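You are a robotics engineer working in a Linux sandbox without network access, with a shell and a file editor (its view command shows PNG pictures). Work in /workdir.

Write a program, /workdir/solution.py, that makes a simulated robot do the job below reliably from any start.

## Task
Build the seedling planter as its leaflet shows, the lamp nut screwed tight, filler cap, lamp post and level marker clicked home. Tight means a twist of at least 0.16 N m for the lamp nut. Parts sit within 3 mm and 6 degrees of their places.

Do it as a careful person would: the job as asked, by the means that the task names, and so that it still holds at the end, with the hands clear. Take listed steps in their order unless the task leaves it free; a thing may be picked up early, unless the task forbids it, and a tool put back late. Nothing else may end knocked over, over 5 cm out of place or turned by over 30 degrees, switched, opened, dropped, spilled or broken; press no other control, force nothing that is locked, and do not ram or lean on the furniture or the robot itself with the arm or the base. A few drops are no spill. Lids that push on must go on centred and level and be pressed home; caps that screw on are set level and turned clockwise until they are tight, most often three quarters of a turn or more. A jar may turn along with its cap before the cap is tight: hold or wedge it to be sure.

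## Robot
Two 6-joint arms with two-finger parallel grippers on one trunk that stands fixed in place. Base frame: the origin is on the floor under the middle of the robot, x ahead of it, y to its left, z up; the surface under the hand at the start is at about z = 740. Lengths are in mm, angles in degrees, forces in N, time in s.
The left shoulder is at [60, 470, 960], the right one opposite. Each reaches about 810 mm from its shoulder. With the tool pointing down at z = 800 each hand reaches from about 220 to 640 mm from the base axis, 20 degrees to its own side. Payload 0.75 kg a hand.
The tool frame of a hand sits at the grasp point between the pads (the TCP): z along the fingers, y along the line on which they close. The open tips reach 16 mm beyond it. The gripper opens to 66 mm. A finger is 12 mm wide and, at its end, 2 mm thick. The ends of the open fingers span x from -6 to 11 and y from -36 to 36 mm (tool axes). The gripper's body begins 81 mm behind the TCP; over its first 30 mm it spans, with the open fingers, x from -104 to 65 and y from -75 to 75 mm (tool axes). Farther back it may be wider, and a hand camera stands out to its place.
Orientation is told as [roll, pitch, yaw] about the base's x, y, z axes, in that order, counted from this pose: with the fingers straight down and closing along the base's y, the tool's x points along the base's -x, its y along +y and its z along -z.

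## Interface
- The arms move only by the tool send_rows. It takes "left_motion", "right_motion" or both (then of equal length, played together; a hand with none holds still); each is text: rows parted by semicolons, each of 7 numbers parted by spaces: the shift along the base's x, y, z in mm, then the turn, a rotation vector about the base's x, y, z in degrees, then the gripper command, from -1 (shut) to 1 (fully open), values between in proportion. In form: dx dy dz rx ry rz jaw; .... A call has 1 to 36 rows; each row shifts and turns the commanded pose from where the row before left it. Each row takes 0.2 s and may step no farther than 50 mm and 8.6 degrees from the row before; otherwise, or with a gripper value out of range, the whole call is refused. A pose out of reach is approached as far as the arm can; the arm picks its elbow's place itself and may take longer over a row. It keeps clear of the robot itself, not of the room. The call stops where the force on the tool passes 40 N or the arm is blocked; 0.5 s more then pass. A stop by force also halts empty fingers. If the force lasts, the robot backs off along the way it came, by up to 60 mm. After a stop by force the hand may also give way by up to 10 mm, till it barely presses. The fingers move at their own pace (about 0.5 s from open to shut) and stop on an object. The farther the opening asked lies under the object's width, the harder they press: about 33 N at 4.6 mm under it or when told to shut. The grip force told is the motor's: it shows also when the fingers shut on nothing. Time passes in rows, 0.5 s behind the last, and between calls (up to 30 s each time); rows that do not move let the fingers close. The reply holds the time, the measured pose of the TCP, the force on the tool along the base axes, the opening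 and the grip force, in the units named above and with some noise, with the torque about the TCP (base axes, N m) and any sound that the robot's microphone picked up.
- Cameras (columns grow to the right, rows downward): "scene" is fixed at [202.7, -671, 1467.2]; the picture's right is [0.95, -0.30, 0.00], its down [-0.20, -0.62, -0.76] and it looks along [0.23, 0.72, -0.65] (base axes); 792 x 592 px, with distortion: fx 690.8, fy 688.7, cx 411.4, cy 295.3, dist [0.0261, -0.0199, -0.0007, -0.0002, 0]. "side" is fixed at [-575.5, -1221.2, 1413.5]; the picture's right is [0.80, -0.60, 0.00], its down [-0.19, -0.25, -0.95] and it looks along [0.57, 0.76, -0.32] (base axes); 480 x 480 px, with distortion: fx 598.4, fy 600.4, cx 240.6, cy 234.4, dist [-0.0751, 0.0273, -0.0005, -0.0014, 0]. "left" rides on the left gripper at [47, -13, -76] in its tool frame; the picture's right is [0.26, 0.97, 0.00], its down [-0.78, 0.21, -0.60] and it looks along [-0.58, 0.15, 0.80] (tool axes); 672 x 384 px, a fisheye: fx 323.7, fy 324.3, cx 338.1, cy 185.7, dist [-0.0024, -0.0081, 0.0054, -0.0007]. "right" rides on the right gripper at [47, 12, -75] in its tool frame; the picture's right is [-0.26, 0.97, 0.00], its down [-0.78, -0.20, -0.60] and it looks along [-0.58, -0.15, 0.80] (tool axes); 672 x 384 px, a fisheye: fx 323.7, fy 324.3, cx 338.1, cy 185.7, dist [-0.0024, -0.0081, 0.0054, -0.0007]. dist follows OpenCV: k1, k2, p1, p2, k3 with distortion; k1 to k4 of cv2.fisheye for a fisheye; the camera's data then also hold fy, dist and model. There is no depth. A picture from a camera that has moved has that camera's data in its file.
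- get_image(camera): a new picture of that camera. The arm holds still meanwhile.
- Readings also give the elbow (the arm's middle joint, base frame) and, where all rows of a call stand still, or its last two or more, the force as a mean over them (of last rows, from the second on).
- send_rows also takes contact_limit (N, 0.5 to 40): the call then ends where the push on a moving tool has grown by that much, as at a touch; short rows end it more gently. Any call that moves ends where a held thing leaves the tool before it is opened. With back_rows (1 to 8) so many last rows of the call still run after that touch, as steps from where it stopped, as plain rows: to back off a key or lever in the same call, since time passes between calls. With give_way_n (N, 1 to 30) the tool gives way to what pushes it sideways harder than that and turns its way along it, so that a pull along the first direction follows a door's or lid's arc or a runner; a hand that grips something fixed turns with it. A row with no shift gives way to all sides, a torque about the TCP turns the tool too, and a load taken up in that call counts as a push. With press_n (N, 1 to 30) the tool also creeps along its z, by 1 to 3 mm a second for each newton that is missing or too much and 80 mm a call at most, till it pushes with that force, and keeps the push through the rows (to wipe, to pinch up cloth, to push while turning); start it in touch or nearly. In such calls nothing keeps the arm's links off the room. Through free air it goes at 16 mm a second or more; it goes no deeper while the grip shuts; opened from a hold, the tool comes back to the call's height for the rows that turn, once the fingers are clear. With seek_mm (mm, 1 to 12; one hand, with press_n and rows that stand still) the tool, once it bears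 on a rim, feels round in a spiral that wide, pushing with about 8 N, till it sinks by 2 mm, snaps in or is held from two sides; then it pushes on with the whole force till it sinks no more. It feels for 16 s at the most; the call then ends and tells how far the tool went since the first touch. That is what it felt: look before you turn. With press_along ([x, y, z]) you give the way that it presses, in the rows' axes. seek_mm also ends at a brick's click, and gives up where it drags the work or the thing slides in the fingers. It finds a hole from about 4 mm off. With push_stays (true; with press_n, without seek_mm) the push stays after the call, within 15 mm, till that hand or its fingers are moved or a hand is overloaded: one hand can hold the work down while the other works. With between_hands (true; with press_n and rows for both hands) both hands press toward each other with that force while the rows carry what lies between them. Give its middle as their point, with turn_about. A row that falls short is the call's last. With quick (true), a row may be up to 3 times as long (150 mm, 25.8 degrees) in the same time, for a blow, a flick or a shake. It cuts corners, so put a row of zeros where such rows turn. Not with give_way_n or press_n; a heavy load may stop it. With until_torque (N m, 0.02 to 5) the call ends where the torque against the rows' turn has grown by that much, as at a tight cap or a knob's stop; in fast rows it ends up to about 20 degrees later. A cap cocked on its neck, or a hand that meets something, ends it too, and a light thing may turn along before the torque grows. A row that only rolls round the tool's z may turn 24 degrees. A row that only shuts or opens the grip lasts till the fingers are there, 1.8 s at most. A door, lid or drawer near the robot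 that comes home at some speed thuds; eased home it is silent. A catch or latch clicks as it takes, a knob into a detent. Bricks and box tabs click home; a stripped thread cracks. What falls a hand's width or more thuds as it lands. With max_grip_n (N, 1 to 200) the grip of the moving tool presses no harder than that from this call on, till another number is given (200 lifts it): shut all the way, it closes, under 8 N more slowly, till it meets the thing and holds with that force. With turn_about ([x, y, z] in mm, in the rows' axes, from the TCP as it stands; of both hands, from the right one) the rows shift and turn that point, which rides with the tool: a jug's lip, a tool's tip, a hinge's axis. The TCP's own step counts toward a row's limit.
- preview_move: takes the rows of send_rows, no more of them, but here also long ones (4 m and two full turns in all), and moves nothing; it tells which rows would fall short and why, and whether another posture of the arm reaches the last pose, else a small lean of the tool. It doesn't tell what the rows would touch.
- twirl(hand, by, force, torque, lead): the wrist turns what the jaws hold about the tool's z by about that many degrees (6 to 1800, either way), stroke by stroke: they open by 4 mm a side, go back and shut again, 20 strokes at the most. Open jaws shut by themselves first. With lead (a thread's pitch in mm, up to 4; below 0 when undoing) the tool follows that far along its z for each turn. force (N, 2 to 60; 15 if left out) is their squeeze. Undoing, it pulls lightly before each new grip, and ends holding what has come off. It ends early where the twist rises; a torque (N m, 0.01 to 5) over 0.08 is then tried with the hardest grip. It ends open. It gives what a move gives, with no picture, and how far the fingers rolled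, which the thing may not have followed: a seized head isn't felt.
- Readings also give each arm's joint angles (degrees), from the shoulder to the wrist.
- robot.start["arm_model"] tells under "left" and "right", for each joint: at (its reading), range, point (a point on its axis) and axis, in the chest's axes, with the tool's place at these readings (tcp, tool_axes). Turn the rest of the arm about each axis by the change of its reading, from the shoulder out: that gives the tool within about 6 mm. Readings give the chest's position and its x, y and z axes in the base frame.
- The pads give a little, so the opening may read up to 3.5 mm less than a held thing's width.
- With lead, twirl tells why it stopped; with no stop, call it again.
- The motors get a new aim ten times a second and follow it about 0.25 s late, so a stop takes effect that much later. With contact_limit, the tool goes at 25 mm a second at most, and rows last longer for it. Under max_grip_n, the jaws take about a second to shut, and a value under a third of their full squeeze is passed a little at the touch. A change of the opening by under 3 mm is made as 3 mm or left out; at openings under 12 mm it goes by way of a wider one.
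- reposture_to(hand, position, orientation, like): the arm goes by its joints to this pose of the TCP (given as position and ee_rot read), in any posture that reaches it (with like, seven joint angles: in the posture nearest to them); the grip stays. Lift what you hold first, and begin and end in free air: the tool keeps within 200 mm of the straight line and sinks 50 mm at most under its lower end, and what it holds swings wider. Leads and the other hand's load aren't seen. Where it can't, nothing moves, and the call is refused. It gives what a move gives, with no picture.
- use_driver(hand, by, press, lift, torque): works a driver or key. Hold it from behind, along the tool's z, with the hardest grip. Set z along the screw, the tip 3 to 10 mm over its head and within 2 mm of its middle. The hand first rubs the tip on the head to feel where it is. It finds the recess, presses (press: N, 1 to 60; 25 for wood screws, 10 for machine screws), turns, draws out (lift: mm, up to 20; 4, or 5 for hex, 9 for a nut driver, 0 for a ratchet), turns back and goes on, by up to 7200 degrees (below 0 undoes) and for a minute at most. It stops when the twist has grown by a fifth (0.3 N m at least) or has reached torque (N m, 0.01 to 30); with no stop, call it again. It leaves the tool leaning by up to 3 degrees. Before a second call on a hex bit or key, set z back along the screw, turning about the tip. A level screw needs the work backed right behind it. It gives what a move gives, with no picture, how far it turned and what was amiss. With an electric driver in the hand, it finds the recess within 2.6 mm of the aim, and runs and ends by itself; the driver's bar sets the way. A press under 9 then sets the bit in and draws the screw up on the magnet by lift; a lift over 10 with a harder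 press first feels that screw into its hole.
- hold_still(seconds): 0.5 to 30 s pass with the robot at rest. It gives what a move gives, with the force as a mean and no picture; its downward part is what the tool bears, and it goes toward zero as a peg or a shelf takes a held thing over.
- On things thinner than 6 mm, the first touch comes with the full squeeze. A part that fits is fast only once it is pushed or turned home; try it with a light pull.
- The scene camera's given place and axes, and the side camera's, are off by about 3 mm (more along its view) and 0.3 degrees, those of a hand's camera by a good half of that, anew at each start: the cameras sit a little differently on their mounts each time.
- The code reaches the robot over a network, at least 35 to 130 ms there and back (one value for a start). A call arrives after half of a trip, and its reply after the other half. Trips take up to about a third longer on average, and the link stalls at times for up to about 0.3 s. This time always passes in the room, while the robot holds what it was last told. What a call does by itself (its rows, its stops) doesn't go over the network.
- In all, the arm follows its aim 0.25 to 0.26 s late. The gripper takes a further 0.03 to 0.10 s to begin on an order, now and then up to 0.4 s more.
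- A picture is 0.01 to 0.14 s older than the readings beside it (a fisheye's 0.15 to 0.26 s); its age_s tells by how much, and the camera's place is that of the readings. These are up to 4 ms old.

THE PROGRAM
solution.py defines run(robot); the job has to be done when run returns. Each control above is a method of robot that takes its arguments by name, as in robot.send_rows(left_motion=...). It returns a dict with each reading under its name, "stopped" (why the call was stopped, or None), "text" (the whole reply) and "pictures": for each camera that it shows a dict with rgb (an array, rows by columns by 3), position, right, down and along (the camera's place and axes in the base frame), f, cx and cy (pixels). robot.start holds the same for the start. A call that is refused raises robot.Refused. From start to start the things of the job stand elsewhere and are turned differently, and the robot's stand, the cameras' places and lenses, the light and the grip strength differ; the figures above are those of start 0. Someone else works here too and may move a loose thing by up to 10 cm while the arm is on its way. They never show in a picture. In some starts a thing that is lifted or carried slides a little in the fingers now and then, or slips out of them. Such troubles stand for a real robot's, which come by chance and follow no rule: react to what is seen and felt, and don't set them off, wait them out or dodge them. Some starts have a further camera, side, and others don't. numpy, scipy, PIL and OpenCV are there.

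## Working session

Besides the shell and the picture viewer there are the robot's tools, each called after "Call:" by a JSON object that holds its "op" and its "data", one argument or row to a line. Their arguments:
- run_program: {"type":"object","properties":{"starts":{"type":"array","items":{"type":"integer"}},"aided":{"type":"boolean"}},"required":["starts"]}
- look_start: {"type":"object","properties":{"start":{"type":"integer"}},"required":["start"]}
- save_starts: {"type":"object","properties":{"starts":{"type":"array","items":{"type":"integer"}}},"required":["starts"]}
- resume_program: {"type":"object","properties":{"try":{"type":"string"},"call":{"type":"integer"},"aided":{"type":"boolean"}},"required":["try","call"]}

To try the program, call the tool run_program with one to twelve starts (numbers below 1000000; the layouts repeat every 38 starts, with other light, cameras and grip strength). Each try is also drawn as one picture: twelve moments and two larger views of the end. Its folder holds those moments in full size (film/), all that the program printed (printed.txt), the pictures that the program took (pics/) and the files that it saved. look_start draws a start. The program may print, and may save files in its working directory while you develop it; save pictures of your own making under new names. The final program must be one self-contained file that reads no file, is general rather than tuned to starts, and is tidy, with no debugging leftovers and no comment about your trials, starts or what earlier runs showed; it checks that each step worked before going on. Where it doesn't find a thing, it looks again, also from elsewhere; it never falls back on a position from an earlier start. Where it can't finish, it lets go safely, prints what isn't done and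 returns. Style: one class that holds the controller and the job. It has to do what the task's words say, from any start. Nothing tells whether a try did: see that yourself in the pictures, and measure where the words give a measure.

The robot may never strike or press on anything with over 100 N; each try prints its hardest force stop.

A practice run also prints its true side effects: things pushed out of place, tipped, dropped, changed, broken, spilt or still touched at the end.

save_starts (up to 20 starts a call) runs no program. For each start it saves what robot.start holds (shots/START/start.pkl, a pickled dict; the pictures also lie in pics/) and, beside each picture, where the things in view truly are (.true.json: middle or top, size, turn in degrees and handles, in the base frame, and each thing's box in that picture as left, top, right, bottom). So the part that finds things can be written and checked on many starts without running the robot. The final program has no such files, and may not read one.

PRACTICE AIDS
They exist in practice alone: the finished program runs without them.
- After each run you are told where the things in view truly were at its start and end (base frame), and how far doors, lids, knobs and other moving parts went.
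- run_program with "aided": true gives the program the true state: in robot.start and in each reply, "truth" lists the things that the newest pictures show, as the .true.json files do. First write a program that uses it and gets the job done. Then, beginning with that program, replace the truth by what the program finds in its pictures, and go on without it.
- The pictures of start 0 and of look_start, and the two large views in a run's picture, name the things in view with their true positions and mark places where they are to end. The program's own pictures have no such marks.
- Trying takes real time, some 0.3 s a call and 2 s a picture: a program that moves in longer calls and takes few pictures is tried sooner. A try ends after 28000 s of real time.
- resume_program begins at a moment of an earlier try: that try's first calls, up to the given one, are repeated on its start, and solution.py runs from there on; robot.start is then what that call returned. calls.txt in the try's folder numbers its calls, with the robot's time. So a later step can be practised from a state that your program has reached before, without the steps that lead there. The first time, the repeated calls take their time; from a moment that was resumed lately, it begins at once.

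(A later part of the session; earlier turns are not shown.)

```bash
cd /workdir && cat src/6_job.py
```

```text
    # ------------------------------------------------------------ handling

    def find(self, thing, first=None):
        """Looks for a thing where it last was, and then all over the table."""
        sights = []
        last = [] if thing.base is None else [(self.pose(thing)[:2, 3], far) for far in (250, 300, 330)]
        kin = [self.pose(t)[:2, 3] for t in self.all(thing.name) if t.base is not None] or [WORKPLACES[0][:2, 3]]
        for spot, far in last + [(spot, 280) for spot in SEARCH_SPOTS[norm(SEARCH_SPOTS - np.mean(kin, 0)).argsort()]]:
            hand = min(self.hands, key=lambda h: norm(h.shoulder[:2] - spot) - 80 * h.out)
            hand, first = first or hand, None
            hand.opening = 66
            sights.append(self.view(hand, np.r_[spot, TABLE + 20], far, [s for s in sights[-2:] if s is not None]))
            if sights[-1] is not None and self.look(hand, thing):
                return
        raise Trouble('the %s is not to be found' % thing.name)

    def pick(self, thing, way):
        """Grips a thing by a planned way, aiming anew from just above it."""
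        hand, planned, rest = way.hand, self.pose(thing), thing.rest
        hand.opening = 66
        self.travel(hand, backed(planned @ way.grasp, HOVER))
        for _ in range(3):
            if not self.look(hand, thing):
                self.lose(thing)
                raise Trouble('the %s is not where it was' % thing.name)
            shift = difference(planned, self.pose(thing))
            if norm(shift[:3]) > 20 or norm(shift[3:]) > 15 * DEGREE or thing.rest is not rest:
                raise Trouble('the %s has been moved' % thing.name)
            above = backed(self.pose(thing) @ way.grasp, HOVER)
            if norm(difference(self.pose(hand), above)[:2]) < 6:
                break
            self.glide(hand, above)
        tool = self.pose(thing) @ way.grasp
        hand.opening = min(way.width + PICK_SPARE, 66)
        self.glide(hand, backed(tool, 22))
        self.glide(hand, backed(tool, 3), 8)
        self.settle(hand, tool, PINCH, 0.9)
        base = inverse(self.pose(hand)) @ self.pose(thing)
        self.grip(hand, 0, thing.kind.squeeze)
        if abs(hand.gap - way.width + 1.5) > 4:
            self.let_go(hand, way.width + PICK_SPARE)
            self.loosen(thing, [5, 5, 0, 0, 0, 0])
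            raise Trouble('the %s was missed' % thing.name)
        base[1, 3] -= apply(base @ way.grasp, PINCH)[1]
        self.put(thing, hand, base, [1, 0.5, 1, 0.8, 1, 1.2])
        hand.held, hand.holds = thing, []

    def take(self, thing, way):
        """Grips a thing, lifts it clear, and sees how it sits in the fingers."""
        hand = way.hand
        rise = 45 if thing.parent or self.ground(thing, self.pose(thing)) else 38 if thing.name == 'post' else 22
        self.pick(thing, way)
        self.note_load(hand, thing.model.size / 200)
        self.glide(hand, lifted(self.pose(hand), rise), free=False)
        self.look(hand, thing)

    def let_go(self, hand, opening):
        """Opens the fingers and draws them back."""
        hand.held = None
        self.note_load(hand, 0)
        self.grip(hand, min(opening, 66))
        self.glide(hand, backed(self.pose(hand), 45), 14, free=False)

    def tool_for(self, hand, parent, seat, rise):
        """The tool's pose that holds its thing at a seat in the parent's frame, but higher by rise."""
        held = hand.held
        return self.pose(parent) @ lifted(seat, rise) @ inverse(held.base @ nudge(self.x[held.slot]))

    def miss(self, thing, parent, seat):
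        """Where a thing is from its seat."""
        return difference(self.pose(parent) @ seat, self.pose(thing))

    def set_down(self, hand, seat, spin):
        """Sets the held thing down at a free seat on the table."""
        thing = hand.held
        self.travel(hand, self.tool_for(hand, None, seat @ spin, 20))
        self.look(hand, thing)
        self.glide(hand, self.tool_for(hand, None, seat @ spin, -1.5), 7, free=False)
        self.put_on_table(thing, self.pose(thing), thing.kind.parked @ spin, 2, 3)
        self.let_go(hand, hand.gap + PICK_SPARE)

    def park(self, thing, kept_clear, onward=None):
        """Moves a thing to a free seat, if need be one from which it is easily taken to its onward fitting."""
        start = self.pose(thing)
        least = self.plan(thing, start, start, SETTING_DOWN).cost
        for seat in itertools.islice(self.free_seats(thing, kept_clear), 60 * (least < np.inf)):
            if onward is None or self.plan(thing, seat, self.goal(onward), onward).cost < EASY:
                way = self.plan(thing, start, seat, SETTING_DOWN)
                if way.cost < least + 3:
                    self.take(thing, way)
                    self.set_down(way.hand, seat, way.spin)
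                    return True
        return False

    def free_hand(self, hand):
        """Sets down what a hand holds."""
        thing = hand.held
        if thing.name == 'trough':
            self.put_on_table(thing, self.pose(thing), STANDING, 8, 5)
            return self.let_go(hand, 30)
        obstacles, options = self.obstacles(thing), []
        for seat in itertools.islice(self.free_seats(thing), 24):
            for angle in range(0, 360, max(360 // thing.kind.fold, 30)):
                tool = self.tool_for(hand, None, seat @ upright(0, 0, 0, angle), 0)
                options.append((self.strain(hand, tool, lifted(tool, 40)) + awkwardness(tool) + len(options) / 200,
                                tool, seat, upright(0, 0, 0, angle)))
        for cost, tool, seat, spin in sorted(options, key=lambda option: option[0]):
            if cost < np.inf and self.grip_room(hand, tool, hand.gap, True, obstacles) > 2:
                return self.set_down(hand, seat, spin)
        raise Trouble('no place to set the %s down' % thing.name)

    # ------------------------------------------------------------ the trough

    def survey(self):
        """Finds the cameras' mounts and the parts."""
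        for hand in self.hands:
            hand.mount = fit_mount(self.photograph(hand), hand.mount, hand.gap)
            self.look(hand)
        for hand, spots in zip(self.hands[::-1], SURVEY[::-1]):
            for spot in spots:
                if self.view(hand, np.r_[spot, TABLE + 20]) is not None:
                    self.look(hand)

    def find_all(self):
        """Seeks the parts not yet seen, and the leaflet, which stands behind the trough and is to be kept clear of."""
        for thing in self.things:
            if not thing.known:
                self.find(thing)
        leaflet, behind = self.new_thing('leaflet', LEAFLET), self.pose(self.the('trough'))[:3, 3] + [160, 0, 0]
        hand, sights = self.hands[0], []
        while len(sights) < 3 and not leaflet.known:
            sights.append(self.view(hand, behind - [130, 0, 0], 300, [s for s in sights if s is not None]))
            self.try_places(self.photograph(hand), hand, leaflet,
                            [(frame(behind + [x, y, 0]) @ LEAFLET_SLOPE, LEAFLET_SLOPE)
                             for x in (-15, 15) for y in range(-90, 91, 30)], 0.4)
        self.fixtures.append(obstacle(leaflet.model, self.pose(leaflet) if leaflet.known else frame(behind) @ LEAFLET_SLOPE))
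        self.fixtures.append(obstacle(shape(HOLDER), self.pose(self.the('post'))))
        self.floor, self.workplace = 0, max(WORKPLACES, key=lambda pose: min(self.trough_room(pose), 20))

    def trough_room(self, pose):
        """How clear of the large parts the trough would be at a pose."""
        P = self.the('trough').model.P
        P = apply(pose, P[P[:, 2] > 55][::3] * [1, 1, 0.2])
        return self.clearance(np.c_[P, 0 * P[:, 0]], self.obstacles(*[t for t in self.things if t.name not in ('deck', 'head')]))

    def trough_route(self, start, point, target):
        """The roomiest way to tow a point of the trough to a target."""
        first, last = apply(start, point)[:2], target[:2]
        share, routes = np.linspace(0, 1, int(norm(last - first) / 12) + 3)[1:, None], []
        for bow in (0, -0.06, 0.06, -0.12, 0.12, -0.18, 0.18):
            aside = 4 * bow * share * (1 - share) * (last - first)[::-1] * [-1, 1]
            route = towed(start, point, first + share * (last - first) + aside)
            routes.append((sum(min(self.trough_room(T) - 14, 0) for T in route) - abs(bow), route))
        return max(routes, key=lambda entry: entry[0])[1]

    def clear_way(self, route):
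        """Sets aside the small parts that the trough would meet on a route, and the nut if the post would stand by it."""
        for thing in self.things:
            corridor = [obstacle(self.the('trough').model, T) for T in route]
            if thing.name == 'nut':
                corridor.append(obstacle(ELBOW_ROOM, route[-1] @ upright(*SOCKET, 0)))
            foot = np.r_[self.pose(thing)[:2, 3], TABLE + 3, thing.model.hi[0]]
            if thing.model.size < 60 and self.clearance(foot[None], corridor) < 18:
                if not thing.known:
                    self.find(thing)
                    raise Trouble('the %s has been moved' % thing.name)
                self.park(thing, corridor)

    def tow(self, grip, route):
        """Pinches the trough's wall and draws it along a route; the wrist follows its swing. Returns whether a hand could."""
        trough, best, (point, yaws, width) = self.the('trough'), Bag(cost=np.inf), grip
        obstacles = self.obstacles(trough)
        for hand, yaw, tilt in itertools.product(self.hands, yaws, TILTS[:7]):
            held = grasp(point, yaw, tilt)
            tools = [backed(route[0] @ held, HOVER)] + [T @ held for T in route[::4] + route[-1:]]
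            cost = self.strain(hand, *tools) + (tilt / 25) ** 2
            if cost < best.cost and min(self.room(hand, tool, hand_balls(25), obstacles) for tool in tools) > 8:
                best = Bag(cost=cost, hand=hand, grasp=held, width=width)
        if best.cost == np.inf:
            return False
        hand = best.hand
        self.pick(trough, best)
        tools = [self.tool_for(hand, None, T, 0) for T in route]
        self.drive(hand, paced(hand.shoulder, np.array([self.joints(hand, tool) for tool in tools]), 25), free=False)
        self.drive(hand, [2 * self.joints(hand, tools[-1]) - hand.q], free=False)
        self.put_on_table(trough, self.pose(trough), STANDING, 8, 5)
        self.let_go(hand, 30)
        self.find(trough, hand)
        return True

    def fetch_trough(self, tolerance=12):
        """Tows the trough, end by end, to where both arms reach all of it; from too far off, by its side at first."""
        trough = self.the('trough')
        *ends, side = trough.kind.grips
        for _ in range(7):
            if not trough.known:
                self.find(trough)
            start = self.pose(trough)
            tows = []
            for grip in ends:
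                here, target = tows[-1][1][-1] if tows else start, apply(self.workplace, grip[0])
                if norm(apply(here, grip[0]) - target) > tolerance:
                    tows.append((grip, self.trough_route(here, grip[0], target)))
            if not tows:
                return
            self.clear_way([start] + [T for _, route in tows for T in route])
            if not self.tow(*tows[0]):
                nearer = apply(start, side[0]) + 80 * unit(self.workplace[:3, 3] - start[:3, 3])
                route = self.trough_route(start, side[0], nearer)
                self.clear_way(route)
                if not self.tow(side, route):
                    raise Trouble('no way to tow the trough')

    # ------------------------------------------------------------ fitting parts

    def goal(self, how):
        return self.pose(self.the(how.parent)) @ how.seat

    def guides(self, parent):
        """A parent, and the large parts that are fitted to it and so show where it is."""
        return [parent] + [t for t in self.things if t.parent is parent and t.done and t.model.size > 100]

    def aim_held(self, hand, parent):
        """Looks at the held thing, which may have slid in the fingers, and at what it is to go into."""
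        self.look(hand, hand.held, *self.guides(parent))
        if not any(guide.seen for guide in self.guides(parent)):
            raise Trouble('the %s is not seen' % parent.name)

    def bear(self, hand, stages):
        """Moves the held thing through stages of (true pose, force at its foot, rows); the joints' give makes the force."""
        held, path, q = hand.held, [], hand.q
        in_tool = held.base @ nudge(self.x[held.slot])
        for pose, force, rows in stages:
            goal = self.joints(hand, pose @ inverse(in_tool))
            tool, points, axes = forward(hand.shoulder, goal)
            goal = goal + COMPLIANCE * torques(points, axes, (tool @ in_tool)[:3, 3], force)
            path += list(np.linspace(q, goal, rows + 1)[1:])
            q = goal
        return self.drive(hand, path, free=False)

    def lead_in(self, hand, parent, seat, how, attempt):
        """Starts the held thing in its seat. If it is to lean, one side dips in first and feels its way to the wall.

        Each attempt takes another side; a thing that goes in level is then aimed a little toward that side.
        """
        thing, foot = hand.held, hand.held.model.lo[2] * UP
        balls, obstacles = hand_balls(hand.gap), self.obstacles(thing)
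        slack = -np.sign(how.reach) * how.slack if how.lean else 1.3 * (attempt > 0)

        def leaning(side, shift, rise, share=1.0):
            tipped = frame(shift * side + rise * UP + foot, turn(share * how.lean * np.cross(UP, side))) @ frame(-foot)
            return seat @ frame(how.entry * UP) @ tipped

        def cost(side):
            tool = self.tool_for(hand, parent, leaning(side, slack, 0), 0)
            return self.strain(hand, tool) + max(6 - self.room(hand, tool, balls, obstacles), 0)

        sides = sorted(((cost(side), side) for side in np.c_[unit(QUADRANTS), np.zeros(4)]), key=lambda entry: entry[0])
        if sides[0][0] > 14:
            raise Trouble('the %s sits badly in the fingers' % thing.name)
        sides = [side for rating, side in sides if rating < sides[0][0] + 4]
        side = sides[attempt % len(sides)]
        above = self.tool_for(hand, parent, leaning(side, slack, abs(how.reach) * how.lean + 4), 0)
        self.glide(hand, above, 8)
        self.settle(hand, above, apply(inverse(self.pose(hand)) @ self.pose(thing), foot), 0.9)
        place = self.pose(parent)
        toward = np.sign(how.reach) * (place @ seat)[:3, :3] @ side
        stages = [(leaning(side, slack, 0), -2 * UP, 3), (leaning(side, 0, 0), 3 * toward - 2 * UP, 4),
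                  (leaning(side, 0, -2, 0.6), 2 * toward - 2 * UP, 2), (leaning(side, 0, -4, 0), -2 * UP, 3)]
        if not how.lean:
            stages = [(leaning(side, slack, -5), -1.5 * UP, 4)]
        self.bear(hand, [(place @ pose, force, rows) for pose, force, rows in stages])

    def push(self, hand, force):
        """Presses the held thing straight down, harder and harder up to about that force, until it snaps in."""
        pose = self.pose(hand.held)
        for share in np.linspace(0.2, 1, 6):
            if self.snaps or not self.bear(hand, [(pose, -share * force * UP, 1)]):
                break
        self.bear(hand, [(self.pose(hand.held), 0 * UP, 1)])

    def insert(self, hand, parent, seat, how):
        """Lowers the held thing into its seat and clicks it home; where it lands on the rim, it is lifted and aimed anew."""
        thing = hand.held
        self.snaps = 0
        for attempt in range(5):
            self.travel(hand, self.tool_for(hand, parent, seat, how.entry + STAGE))
            self.aim_held(hand, parent)
            self.lead_in(hand, parent, seat, how, attempt)
            self.look(hand, thing, *self.guides(parent))
            miss = self.miss(thing, parent, seat)
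            if not self.snaps and (miss[2] > how.entry - 2 or norm(miss[3:5]) > 6 * DEGREE):
                continue
            if not self.snaps:
                goal, down = self.pose(parent) @ lifted(seat, thing.kind.drop), -1.5 * UP * (not thing.kind.drop)
                shakes = [*np.c_[QUADRANTS[[0, 1, 3, 2]], -np.ones(4)] * how.shake, 0] if how.shake else []
                self.bear(hand, [(goal, down, 4)] + [(goal, down + shake, 2) for shake in shakes])
            if how.force:
                self.push(hand, how.force)
            if self.snaps if how.force else self.miss(thing, parent, seat)[2] < thing.kind.drop + max(how.entry / 2.5, 7):
                return
        raise Trouble('the %s does not go in' % thing.name)

    def check_seat(self, hand, thing, how):
        """Sees that a thing sits in its seat; if in doubt, from another side too."""
        parent, sights = thing.parent, [self.pose(hand)[:3, 2]]
        for again in (True, False):
            self.look(hand, thing, *self.guides(parent))
            miss = self.miss(thing, parent, how.seat)
            if how.force or thing.seen and norm(miss[:3]) < 3 and norm(miss[3:5]) < how.play:
                return
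            if again:
                hand.opening = 66
                self.view(hand, apply(self.pose(thing), thing.model.middle), 170, sights)
        if not thing.seen:
            self.lose(thing)
        raise Trouble('the %s does not sit in its place' % thing.name)

    def make_handy(self, thing, how):
        """Brings a thing nearer, or else sets aside the neighbour that keeps the hand from it. Returns whether either went."""
        if self.park(thing, [], how):
            return True
        start = self.pose(thing)
        around = [obstacle(ELBOW_ROOM, upright(*start[:2, 3]))]
        loose = [t for t in self.things if t is not thing and not t.parent and t.name != 'trough']
        for other in sorted(loose, key=lambda t: norm(self.pose(t)[:3, 3] - start[:3, 3]))[:3]:
            if self.plan(thing, start, start, SETTING_DOWN, other).cost < np.inf:
                if not other.known:
                    self.find(other)
                    return True
                if self.park(other, around, FITTINGS['post'][0] if other.name == 'post' else None):
                    return True
        return False

    def choose(self, name, how):
        """The loose part of that name that is best taken to its seat next, and the way to do it."""
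        for moves in range(4):
            loose, options = [t for t in self.all(name) if not t.done], []
            for thing in [self.the('trough')] + loose:
                if not thing.known:
                    self.find(thing)
            loose.sort(key=lambda t: min(norm(h.shoulder - self.pose(t)[:3, 3]) for h in self.hands))
            for thing in [t for t in loose if t.parent] or loose:
                options.append((thing, self.plan(thing, self.pose(thing), self.goal(how), how)))
                if options[-1][1].cost < EASY:
                    return options[-1]
            thing, way = min(options, key=lambda option: option[1].cost)
            if moves == 3 or way.cost < EASY + 3 * moves or not self.make_handy(thing, how):
                break
        if way.cost == np.inf:
            raise Trouble('no way to carry the %s' % name)
        return thing, way

    def confirm(self, name, number):
        """Sees that a part which may have been jostled is still in its seat; an empty seat is filled anew."""
        thing = next((t for t in self.all(name) if t.done and t.number == number), None)
        if thing is None:
            self.fit_in(name, number)
        elif self.jostled:
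            hand, thing.done = max(self.hands, key=lambda hand: hand.out), False
            hand.opening = 66
            self.view(hand, apply(self.pose(thing), thing.model.middle), 190)
            self.check_seat(hand, thing, FITTINGS[name][number])
            thing.done, self.jostled = True, False

    def fit_in(self, name, number):
        """Takes a part from where it is to the seat of that number."""
        how = FITTINGS[name][number]
        if name in BENEATH:
            self.confirm(BENEATH[name], number)
        if not self.the('deck').parent:
            self.fetch_trough(35)
        thing, way = self.choose(name, how)
        hand, parent = way.hand, self.the(how.parent)
        self.take(thing, way)
        self.jostled = True
        self.insert(hand, parent, how.seat @ way.spin, how)
        if name == 'nut':
            self.roll(hand, -STROKE)
            self.wind(hand)
        self.put(thing, parent, how.seat, [0.8, 0.8, 0.8, 1.2, 1.2, 1.2 * (thing.kind.fold < 24)])
        self.let_go(hand, way.width + PLACE_SPARE)
        self.check_seat(hand, thing, how)
        thing.done, thing.number, self.jostled = True, number, False

    def wind(self, hand):
        """Turns the gripped nut clockwise through one stroke, and in small steps once it resists. Returns whether it is tight."""
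        twists = [0, 0]
        while hand.q[5] < STROKE - 12 * DEGREE and len(twists) < 40:
            if max(twists[-2:]) < 0.12:
                self.roll(hand, STROKE - 8 * DEGREE, until_torque=0.08)
            self.roll(hand, hand.q[5] + 8 * DEGREE)
            twists.append(hand.twist)
            if np.mean(twists[-2:]) > TIGHT:
                return True
        return False

    def tighten(self):
        """Screws the lamp nut down, stroke by stroke, until it is tight on the lamp head."""
        nut, head = self.the('nut'), self.the('head')

        def centred(hand):
            tool = frame(apply(self.pose(nut), 20.5 * UP), self.pose(nut.parent)[:3, :3]) @ pointing(0, 0)
            return tool @ frame(R=turn((0, 0, hand.q[5] - self.joints(hand, tool)[5])))

        hand = min(self.hands, key=lambda hand: self.strain(hand, centred(hand)))
        hand.opening = 46
        self.travel(hand, backed(centred(hand), 25))
        for _ in range(11):
            self.roll(hand, -STROKE)
            self.put(nut, nut.parent, frame(self.miss(nut, nut.parent, STANDING)[2] * UP), [0.4, 0.4, 1.5, 0.5, 0.5, 0])
            if not self.look(hand, nut, head) and not nut.seen:
                raise Trouble('the nut is not seen on the post')
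            self.settle(hand, centred(hand), PINCH, 0.8)
            self.grip(hand, 0)
            tight = hand.gap > 24 and self.wind(hand)
            self.grip(hand, 46)
            if tight:
                self.let_go(hand, 46)
                self.loosen(head, [0.3, 0.3, 0.3, 2, 2, 2])
                self.loosen(nut, [0, 0, 1.5, 0, 0, 0])
                self.look(hand, nut, head)
                if self.miss(nut, head, frame(head.model.hi[2] * UP))[2] > 3:
                    raise Trouble('the nut binds above the lamp head')
                return
        raise Trouble('the nut does not get tight')

    # ------------------------------------------------------------ the job

    def insist(self, step, *arguments):
        """Does a step; after a trouble the hands are freed, and it is tried again."""
        for tries_left in range(5, -1, -1):
            try:
                for hand in self.hands:
                    if hand.held:
                        self.free_hand(hand)
                return step(*arguments)
            except Trouble as trouble:
                print('Trouble: %s.' % trouble)
                if not tries_left:
                    raise

    def withdraw(self):
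        """Lets go of all, and takes the hands clear."""
        for hand in sorted(self.hands, key=lambda hand: not hand.out):
            try:
                self.insist(self.rest, hand)
            except Trouble:
                print('The %s hand could not be taken clear.' % hand.name)

    def build(self):
        steps = [('look over the table', self.survey), ('find the parts', self.find_all), ('fetch the trough', self.fetch_trough),
                 *[('fit the ' + name, self.fit_in, name, number) for name in FITTINGS for number in range(KINDS[name].count)],
                 ('tighten the nut', self.tighten)]
        try:
            while steps:
                self.insist(*steps[0][1:])
                del steps[0]
            print('The planter is built.')
        except Trouble:
            print('Not done: %s.' % ', '.join(step[0] for step in steps))
        self.withdraw()


def run(robot):
    Builder(robot).build()
```

```bash
cd /workdir && cat devrun.py && cat dev_solution.py && cat v/s.sh v/t25.py v/dry.py v/replay.py
```

```text
"""dev wrapper: logs, overlays, checkpoints"""
import sys,os,json,pickle,time,traceback,importlib
sys.path.insert(0,'/workdir')
from dbg import *
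class Rob:
    def __init__(s,robot,n=0): s.r=robot;s.start=robot.start;s.n=n;s.log=[];s.last=robot.start;s.Refused=robot.Refused;s.truth=robot.start.get('truth')
    def __getattr__(s,name):
        f=getattr(s.r,name)
        def g(**kw):
            t=time.time();r=f(**kw);s.n+=1
            if 'time_s' in r: s.last=r
            if r.get('truth'): s.truth=r['truth']
            s.log.append(dict(n=s.n,name=name,kw=kw,r={k:v for k,v in r.items() if k!='pictures'},dt=time.time()-t,pic={c:{k:v for k,v in p.items() if k!='rgb'} for c,p in r.get('pictures',{}).items()}))
            extra=[l for l in r.get('text','').split('\n') if l and not l.startswith(('time_s','left_','right_','chest','stops so far','stopped in row')) and 'joints allow' not in l] if name!='get_image' else []
            if r.get('stopped') or extra: print('   #%d'%s.n,name,'STOP' if r.get('stopped') else '',r.get('stopped') or '',extra)
            return r
        return g
D6=np.array([1,1,1,DEGREE,DEGREE,DEGREE])
class Dev(Builder):
    verbose=2;depth=0
    def say(s,*a): print('#%d'%s.robot.n,*a,flush=True)
    def photograph(s,h): s.pic=super().photograph(h);s.fits=[];return s.pic
    def match(s,pic,h,t):
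        f=super().match(pic,h,t)
        if f: s.fits.append([t.name,f,False]);f.t=t
        return f
    def absorb(s,h,t,f):
        for e in s.fits:
            if e[1] is f: e[2]=True
        super().absorb(h,t,f)
    def look(s,h,*w,**k):
        was={id(t):s.pose(t) for t in w if t.base is not None};known=[t.known for t in s.things]
        ok=super().look(h,*w,**k);os.makedirs('ov',exist_ok=True)
        fits=[e for e in s.fits if e[2] or e[1].support>.45 or e[0] in [t.name for t in w]]
        cv2.imwrite('ov/%03d.jpg'%s.robot.n,overlay(s.pic,fits,text=str(s.robot.n)),[cv2.IMWRITE_JPEG_QUALITY,92])
        q={}
        for n,f,o in s.fits:
            if o or id(f.t) not in q: q[id(f.t)]='%.2f/%.2f/%d'%(f.support,f.contrast,f.count)
        s.say(' look',h.name[0],' '.join('%s%s[%s] d=%s'%('' if t.seen else '!',t.name,q.get(id(t),''),(difference(was[id(t)],s.pose(t))/D6).round(1) if id(t) in was and t.base is not None else '') for t in w),
              *[('+' if t.known else 'LOST ')+t.name+('(%.0f,%.0f)[%s]'%(*s.pose(t)[:2,3],q.get(id(t),''))) for t,k in zip(s.things,known) if k!=t.known])
        s.dump('ov/%03d.pkl'%s.robot.n,h=h.name)
        return ok
    def drive(s,h,path,free=True,**k):
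        q0=h.q;r=super().drive(h,path,free,**k)
        e=forward(h.shoulder,h.q)[0][:3,3]-forward(h.shoulder,path[-1])[0][:3,3]
        if s.verbose>1: s.say('   drive',h.name[0],len(path),'mv',((path[-1]-q0)/DEGREE).round(1),'err',((h.q-path[-1])/DEGREE).round(2),'tcp',e.round(1),'' if free else 'C F%s gap %s'%(s.F,h.gap))
        return r
    def grip(s,h,o,*a): super().grip(h,o,*a);s.say(' grip %.0f'%o,'gap',h.gap,'F',s.robot.last[h.name+'_grip_force'])
    def roll(s,h,a,**k): super().roll(h,a,**k);s.say('   roll to %.0f at %.1f twist %.2f gap %.1f z %.1f'%(a/DEGREE,h.q[5]/DEGREE,h.twist,h.gap,s.pose(h)[2,3]),h.stopped or '')
    def pick(s,t,w):
        T=s.pose(t)@w.grasp;s.say('PICK',t.name,fmt(s.pose(t)),w.hand.name,'cost %.1f tilt %.0f'%(w.cost,180-lean_of(T)),(s.joints(w.hand,T)/DEGREE).round(0));return super().pick(t,w)
    def find(s,t,*a):
        try: return super().find(t,*a)
        except Trouble as e:
            if 'not to be found' in str(e): raise RuntimeError(str(e))
            raise
    def set_down(s,h,seat,spin): s.say('SET DOWN',h.held.name,fmt(seat));return super().set_down(h,seat,spin)
    def miss(s,t,p,seat):
        m=super().miss(t,p,seat);s.say(' miss',t.name,(m/D6).round(1));return m
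    def send(s,h,aims,*a,**k):
        try: return super().send(h,aims,*a,**k)
        finally:
            s.F=s.robot.last[h.name+'_contact_force'];s.Tq=s.robot.last[h.name+'_ft_torque']
    def insist(s,step,*a):
        if step.__name__!='rest': s.checkpoint('%s %s'%(step.__name__,a[0] if a else ''))
        return super().insist(step,*a)
    def dump(s,path,**k):
        class P(pickle.Pickler):
            def persistent_id(p,o): return 'grain' if isinstance(o,np.ndarray) and o.ndim==3 and o.shape[0]>300 else NAMED.get(id(o))
        P(open(path,'wb')).dump(dict(n=s.robot.n,state={k:v for k,v in s.__dict__.items() if k not in('robot','pic','fits')},**k))
    def checkpoint(s,tag):
        s.dump('ck_%03d.pkl'%s.robot.n,tag=tag);s.say('CHECKPOINT',tag,'t=%.0f'%s.robot.last['time_s'],'real %.0f'%(time.time()-T0))
    def show(s):
        print('; '.join(t.name+fmt(s.pose(t)) for t in s.things if t.base is not None))
        for h in s.hands: x=s.x[h.slot];print(h.name,'off',x[:6]/DEGREE,'sag',x[6:12]/DEGREE,'shift',x[12:15],'lag',(h.lag[:12]/DEGREE).round(2))
    def resume(s):
        steps=[(s.fetch_trough,)]*(not s.the('pump').done)
        for n,fs in FITTINGS.items(): steps+=[(s.fit_in,n,k) for k in range(sum(t.done for t in s.all(n)),len(fs))]
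        return steps+[(s.tighten,)]
OBJ={**{'k:'+n:k for n,k in KINDS.items()},**{'m:'+n:k.model for n,k in KINDS.items()},**{'s:'+n:k.standing for n,k in KINDS.items()},'bare':KINDS['post'].model,'holder':shape(HOLDER),'leaf':LEAFLET.model,'standing':STANDING,'grain':np.zeros((384,672,2),np.float32)}
NAMED={id(o):n for n,o in OBJ.items()}
def load(path):
    class U(pickle.Unpickler):
        def persistent_load(u,n): return OBJ[n]
    return U(open(path,'rb')).load()
T0=time.time()
def begin(robot,ck=None,cls=Dev):
    if ck is None: return cls(Rob(robot))
    c=load(ck);b=cls.__new__(cls);b.__dict__.update(c['state']);b.robot=Rob(robot,c['n'])
    for t in b.things: t.model=t.kind.standing if t.parent is None and t.rest is STANDING and not t.lost else t.kind.model
    return b
def guard(b,f):
    try: f()
    except Exception: traceback.print_exc(file=sys.stdout)
    finally:
        b.checkpoint('end');b.show();pickle.dump(b.robot.log,open('log.pkl','wb'))
import sys;sys.path.insert(0,'/workdir')
from devrun import *
def run(robot):
    b=begin(robot)
    guard(b,b.build)
#!/bin/sh
for d in /workdir/runs/$1*; do echo "== $d"; grep -v "  drive\|  roll" $d/printed.txt | cut -c1-${2:-170} | grep "Trouble\|PICK\|SET\|LOST\|STOP\|thud\|crack\|!\|rror\|Not done\|built\|CHECKPOINT end\|reach"; done
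import sys;sys.path.insert(0,'/workdir')
from devrun import *
class R: start={};Refused=Exception
b=begin(R(),'runs/028_start15/ck_474.pkl');post=b.the('post');b.fixtures.append(obstacle(shape(HOLDER), b.pose(post)))
t=[d for d in b.all('dome') if not d.done][0];h=b.hands[1];ob=b.obstacles(t,post)
for z in (24,29):
  for tilt in (38,-38,45,-45,48,-48,52,-52,58,-58):
    for yaw in range(0,360,15):
        tool=b.pose(t)@grasp((0,0,z),yaw,tilt)
        s=b.strain(h,tool,backed(tool,HOVER),lifted(tool,40))
        if s<np.inf: print(z,tilt,yaw,'%.1f'%s,(b.joints(h,tool)/DEGREE).round(0),'%.1f'%b.grip_room(h,tool,45,True,ob),'%.1f'%b.room(h,tool,hand_balls(63),ob))
print(np.array(R and pickle.load(open('shots/15/start.pkl','rb'))['arm_model']['right']['range']))
PO=pickle.load(open('/workdir/v/poses.pkl','rb'))
for k in range(38): print(k,[tuple(T[:2,3].round().astype(int)) for T in PO[k]['dome'] if T[0,3]>680])
"""kinematic dry run: dry.py [-v] layouts..."""
import sys;sys.path.insert(0,'/workdir')
from dbg import *
import pickle,time,traceback
PO=pickle.load(open('/workdir/v/poses.pkl','rb'))
LEAF={0:(724,150),1:(724,70),2:(730,40),3:(741,68),6:(722,30),10:(720,-5),13:(717,42),14:(712,-35),15:(730,-15),17:(741,38),18:(731,55),22:(726,38),30:(718,-22),33:(730,55)}
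def layout(k):
    P=dict(PO[k]);P['post']=[upright(686,-296 if k else -194)]
    if 'nut' in P and P['nut'][0][1,3]>0: del P['nut']
    for n in('cap','nut'):
        j=k
        while n not in P:
            j=(j+1)%38;c=PO[j].get(n)
            if c and c[0][1,3]<200 and min(distance(KINDS[m].model.parts,apply(inverse(T),c[0][:3,3]+[0,0,9])[None])[0] for m in P for T in P[m])>45: P[n]=c
    return P
class R:
    def __init__(s,st): s.start=st
class Dry(Builder):
    def __init__(s,k,v):
        super().__init__(R(pickle.load(open('/workdir/shots/%d/start.pkl'%k,'rb'))));s.v=v;s.t=0;s.pics=0;s.notes=[];s.worst=99;s.parks=0
        for n,Ts in layout(k).items():
            for t,T in zip(s.all(n),Ts): s.put(t,None,T,[0]*6)
        s.floor=0;tr=s.pose(s.the('trough'));s.fixtures.append(obstacle(LEAFLET.model,upright(*LEAF.get(k,(tr[0,3]+140,tr[1,3])))@LEAFLET_SLOPE))
        s.fixtures.append(obstacle(shape(HOLDER), s.pose(s.the('post'))))
        s.workplace=max(WORKPLACES, key=lambda pose: min(s.trough_room(pose), 20))
        for h,o in zip(s.hands,(2.5,2.5)): s.x[h.slot.start+4]=o*DEGREE
    def survey(s): pass
    def find_all(s): pass
    def send(s,h,aims,*a,**k): s.t+=.2*len(aims)+.6;return True
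    def roll(s,h,a,**k):
        if k and getattr(s,'turned',0)>38: a=h.q[5]
        s.t+=.2*abs(a-h.q[5])/.35+1;s.turned=getattr(s,'turned',0)+max(a-h.q[5],0);h.q=np.r_[h.q[:5],a];h.twist=.35*(s.turned>38)
    def drive(s,h,path,free=True,**k):
        s.t+=.2*len(path)+1;h.q=np.array(path[-1])
        if min(q[4] for q in path)<6*DEGREE or max(abs(q[5]) for q in path)>178*DEGREE: s.notes.append('LIMIT')
        return True
    def bear(s,h,st): return super().bear(h,[(p,0*f,r) for p,f,r in st])
    def grip(s,h,o,*a): h.opening=o;h.gap=max(o,getattr(s,'w',0)-1);s.t+=1.2
    def look(s,h,*w,**k):
        s.pics+=1
        for t in w:
            t.seen=True
            if t.name=='nut' and t.done: t.base=frame((0,0,178))
        return True
    def push(s,h,*a): s.t+=3;s.snaps=1
    def insist(s,f,*a): return f(*a)
    def set_down(s,h,*a): s.notes[-1]+='P';return super().set_down(h,*a)
    def pick(s,t,w):
        s.w=w.width;T=s.pose(t)@w.grasp;tilt=(180-lean_of(w.grasp))*np.sign(-w.grasp[2,0])
        if s.v: print('PICK',t.name,fmt(s.pose(t)),w.hand.name,'cost %.1f tilt %.0f'%(w.cost,tilt),(s.joints(w.hand,T)/DEGREE).round(0))
        s.notes.append('%s%s%.0f/%.0f'%(t.name[:3],w.hand.name[0].upper(),w.cost,tilt));return super().pick(t,w)
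    def let_go(s,h,o):
        if s.v and h.held: print('   drop',fmt(s.pose(h.held)),(h.q/DEGREE).round(0))
        return super().let_go(h,o)
    def job(s):
        s.fetch_trough()
        for n,fs in FITTINGS.items():
            for k in range(len(fs)): s.fit_in(n,k)
        s.tighten();s.withdraw()
def one(a):
    k,v=a;b=Dry(k,v);t=time.time()
    try: b.job()
    except Exception as e:
        b.notes.append('\n   FAIL '+(repr(e) if isinstance(e,Trouble) and not v else traceback.format_exc()))
    return '%d t=%d pics=%d cpu=%.0f %s'%(k,b.t,b.pics,time.time()-t,' '.join(n for n in b.notes if v or not n.endswith(('0/0','0/10','0/-10'))))
if __name__=='__main__':
    v='-v' in sys.argv;ks=[int(a) for a in sys.argv[1:] if a!='-v'] or range(38)
    import multiprocessing as mp
    for r in (map if v else mp.Pool(2).imap)(one,[(k,v) for k in ks]): print(r,flush=True)
"""offline re-look: usage run call... ; uses saved state before/after"""
import sys;sys.path.insert(0,'/workdir')
from devrun import *
import glob
from PIL import Image
class Fake:
    def __init__(s,run):
        s.run=run;s.log={l['n']:l for l in pickle.load(open(run+'/log.pkl','rb'))};s.n=0
        files=sorted([f for f in glob.glob(run+'/pics/*.png') if 'left' in f or 'right' in f],key=lambda f:int(os.path.basename(f).split('_')[0]))
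        calls=[n for n in sorted(s.log) if s.log[n]['name']=='get_image' and s.log[n]['kw']['camera'] in('left','right')]
        s.files=dict(zip(calls,files[-len(calls):]))
    def get_image(s,camera):
        l=s.log[s.n];p=dict(l['pic'][camera]);assert camera in s.files[s.n]
        p['rgb']=np.array(Image.open(s.files[s.n]).convert('RGB'));return {'pictures':{camera:p}}
def restore(run,n,fake=None):
    c=load('%s/ov/%03d.pkl'%(run,n));b=Dev.__new__(Dev);b.__dict__.update(c['state']);b.robot=fake or Fake(run);b.robot.n=n
    h=[h for h in b.hands if h.name==c['h']][0];b.photograph(h)
    return b,h
def zoom(pic,uv,size=360,gain=1.5,extra=None,pad=.65):
    c=(uv.min(0)+uv.max(0))/2;h=np.ptp(uv,axis=0).max()*pad;k=size/2/h
    im=cv2.warpAffine((255*np.clip(pic.rgb[:,:,::-1]/255*gain,0,1)**.8).astype(np.uint8),np.array([[k,0,size/2-k*c[0]],[0,k,size/2-k*c[1]]]),(size,size),flags=cv2.INTER_CUBIC)
    for u in (uv-c)*k+size/2: cv2.circle(im,(int(round(u[0])),int(round(u[1]))),1,(0,0,255),-1)
    if extra is not None:
        for u in (extra-c)*k+size/2: cv2.circle(im,(int(round(u[0])),int(round(u[1]))),1,(0,255,0),-1)
    return im
```

```bash
cd /workdir && grep -n "PICK post" runs/*/printed.txt | head -30; ls runs/033_start38/ | head -50
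```

```text
runs/019_start1/printed.txt:1:#445 PICK post (678.9,-298.1,740.1 y0.0 l0.2) right cost 1.2 tilt 30 [  19.   42.  -30.  -12.   48. -154.]
runs/028_start12/printed.txt:578:#481 PICK post (684.4,-299.3,739.8 y-0.8 l0.1) right cost 2.0 tilt 38 [  20.   38.  -20.  -20.   36. -152.]
runs/028_start15/printed.txt:575:#474 PICK post (687.2,-296.1,739.8 y0.2 l0.2) right cost 4.0 tilt 45 [ 21.  38. -17. -33.  30.  45.]
runs/030_start15/printed.txt:2:#474 PICK post (687.2,-296.1,739.8 y0.2 l0.2) right cost 4.0 tilt 45 [ 21.  38. -17. -33.  30.  45.]
runs/030_start15/printed.txt:42:#508 PICK post (496.7,-370.7,747.7 y135.5 l88.5) right cost 4.0 tilt 50 [ 59.  41.  20. -61.  62. 150.]
runs/032_start41/printed.txt:515:#426 PICK post (687.2,-294.2,739.9 y-0.7 l0.2) right cost 3.1 tilt 45 [ 21.  37. -16. -34.  29.  39.]
runs/032_start41/printed.txt:622:#516 PICK post (226.6,-296.6,747.8 y-0.9 l88.6) right cost 4.0 tilt 44 [  21.   51.  -11.   11.   91. -168.]
runs/032_start41/printed.txt:633:#525 PICK post (226.1,-297.4,747.7 y-0.8 l88.5) right cost 4.0 tilt 44 [  21.   51.  -10.   11.   90. -169.]
runs/032_start41/printed.txt:646:#536 PICK post (229.5,-296.8,747.8 y-0.1 l88.6) right cost 4.0 tilt 44 [  21.   52.  -12.   11.   91. -169.]
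runs/032_start47/printed.txt:560:#465 PICK post (679.5,-313.3,739.4 y-1.8 l0.2) right cost 1.9 tilt 38 [  18.   39.  -23.  -16.   40. -149.]
runs/033_start38/printed.txt:589:#491 PICK post (688.6,-190.1,739.9 y0.2 l0.2) right cost 2.2 tilt 38 [  31.   50.  -42.  -27.   50. -142.]
runs/033_start38/printed.txt:655:#549 PICK post (224.5,-68.4,747.8 y-43.7 l88.6) right cost 3.8 tilt 51 [  25.   45.    9.   47.   69. -145.]
runs/033_start58/printed.txt:596:#495 PICK post (692.8,-287.0,740.7 y-0.4 l0.2) right cost 2.1 tilt 38 [  21.   39.  -22.  -24.   38. -148.]
runs/033_start66/printed.txt:562:#467 PICK post (671.8,-309.5,739.5 y88.8 l0.2) right cost 1.9 tilt 38 [  18.   38.  -21.  -16.   37. -148.]
calls.txt
ck_000.pkl
ck_026.pkl
ck_028.pkl
ck_163.pkl
ck_180.pkl
ck_197.pkl
ck_220.pkl
ck_242.pkl
ck_265.pkl
ck_282.pkl
ck_301.pkl
ck_320.pkl
ck_337.pkl
ck_354.pkl
ck_371.pkl
ck_391.pkl
ck_409.pkl
ck_432.pkl
ck_450.pkl
ck_471.pkl
ck_491.pkl
ck_627.pkl
film
film.png
log.pkl
ov
pics
printed.txt
solution.py
```

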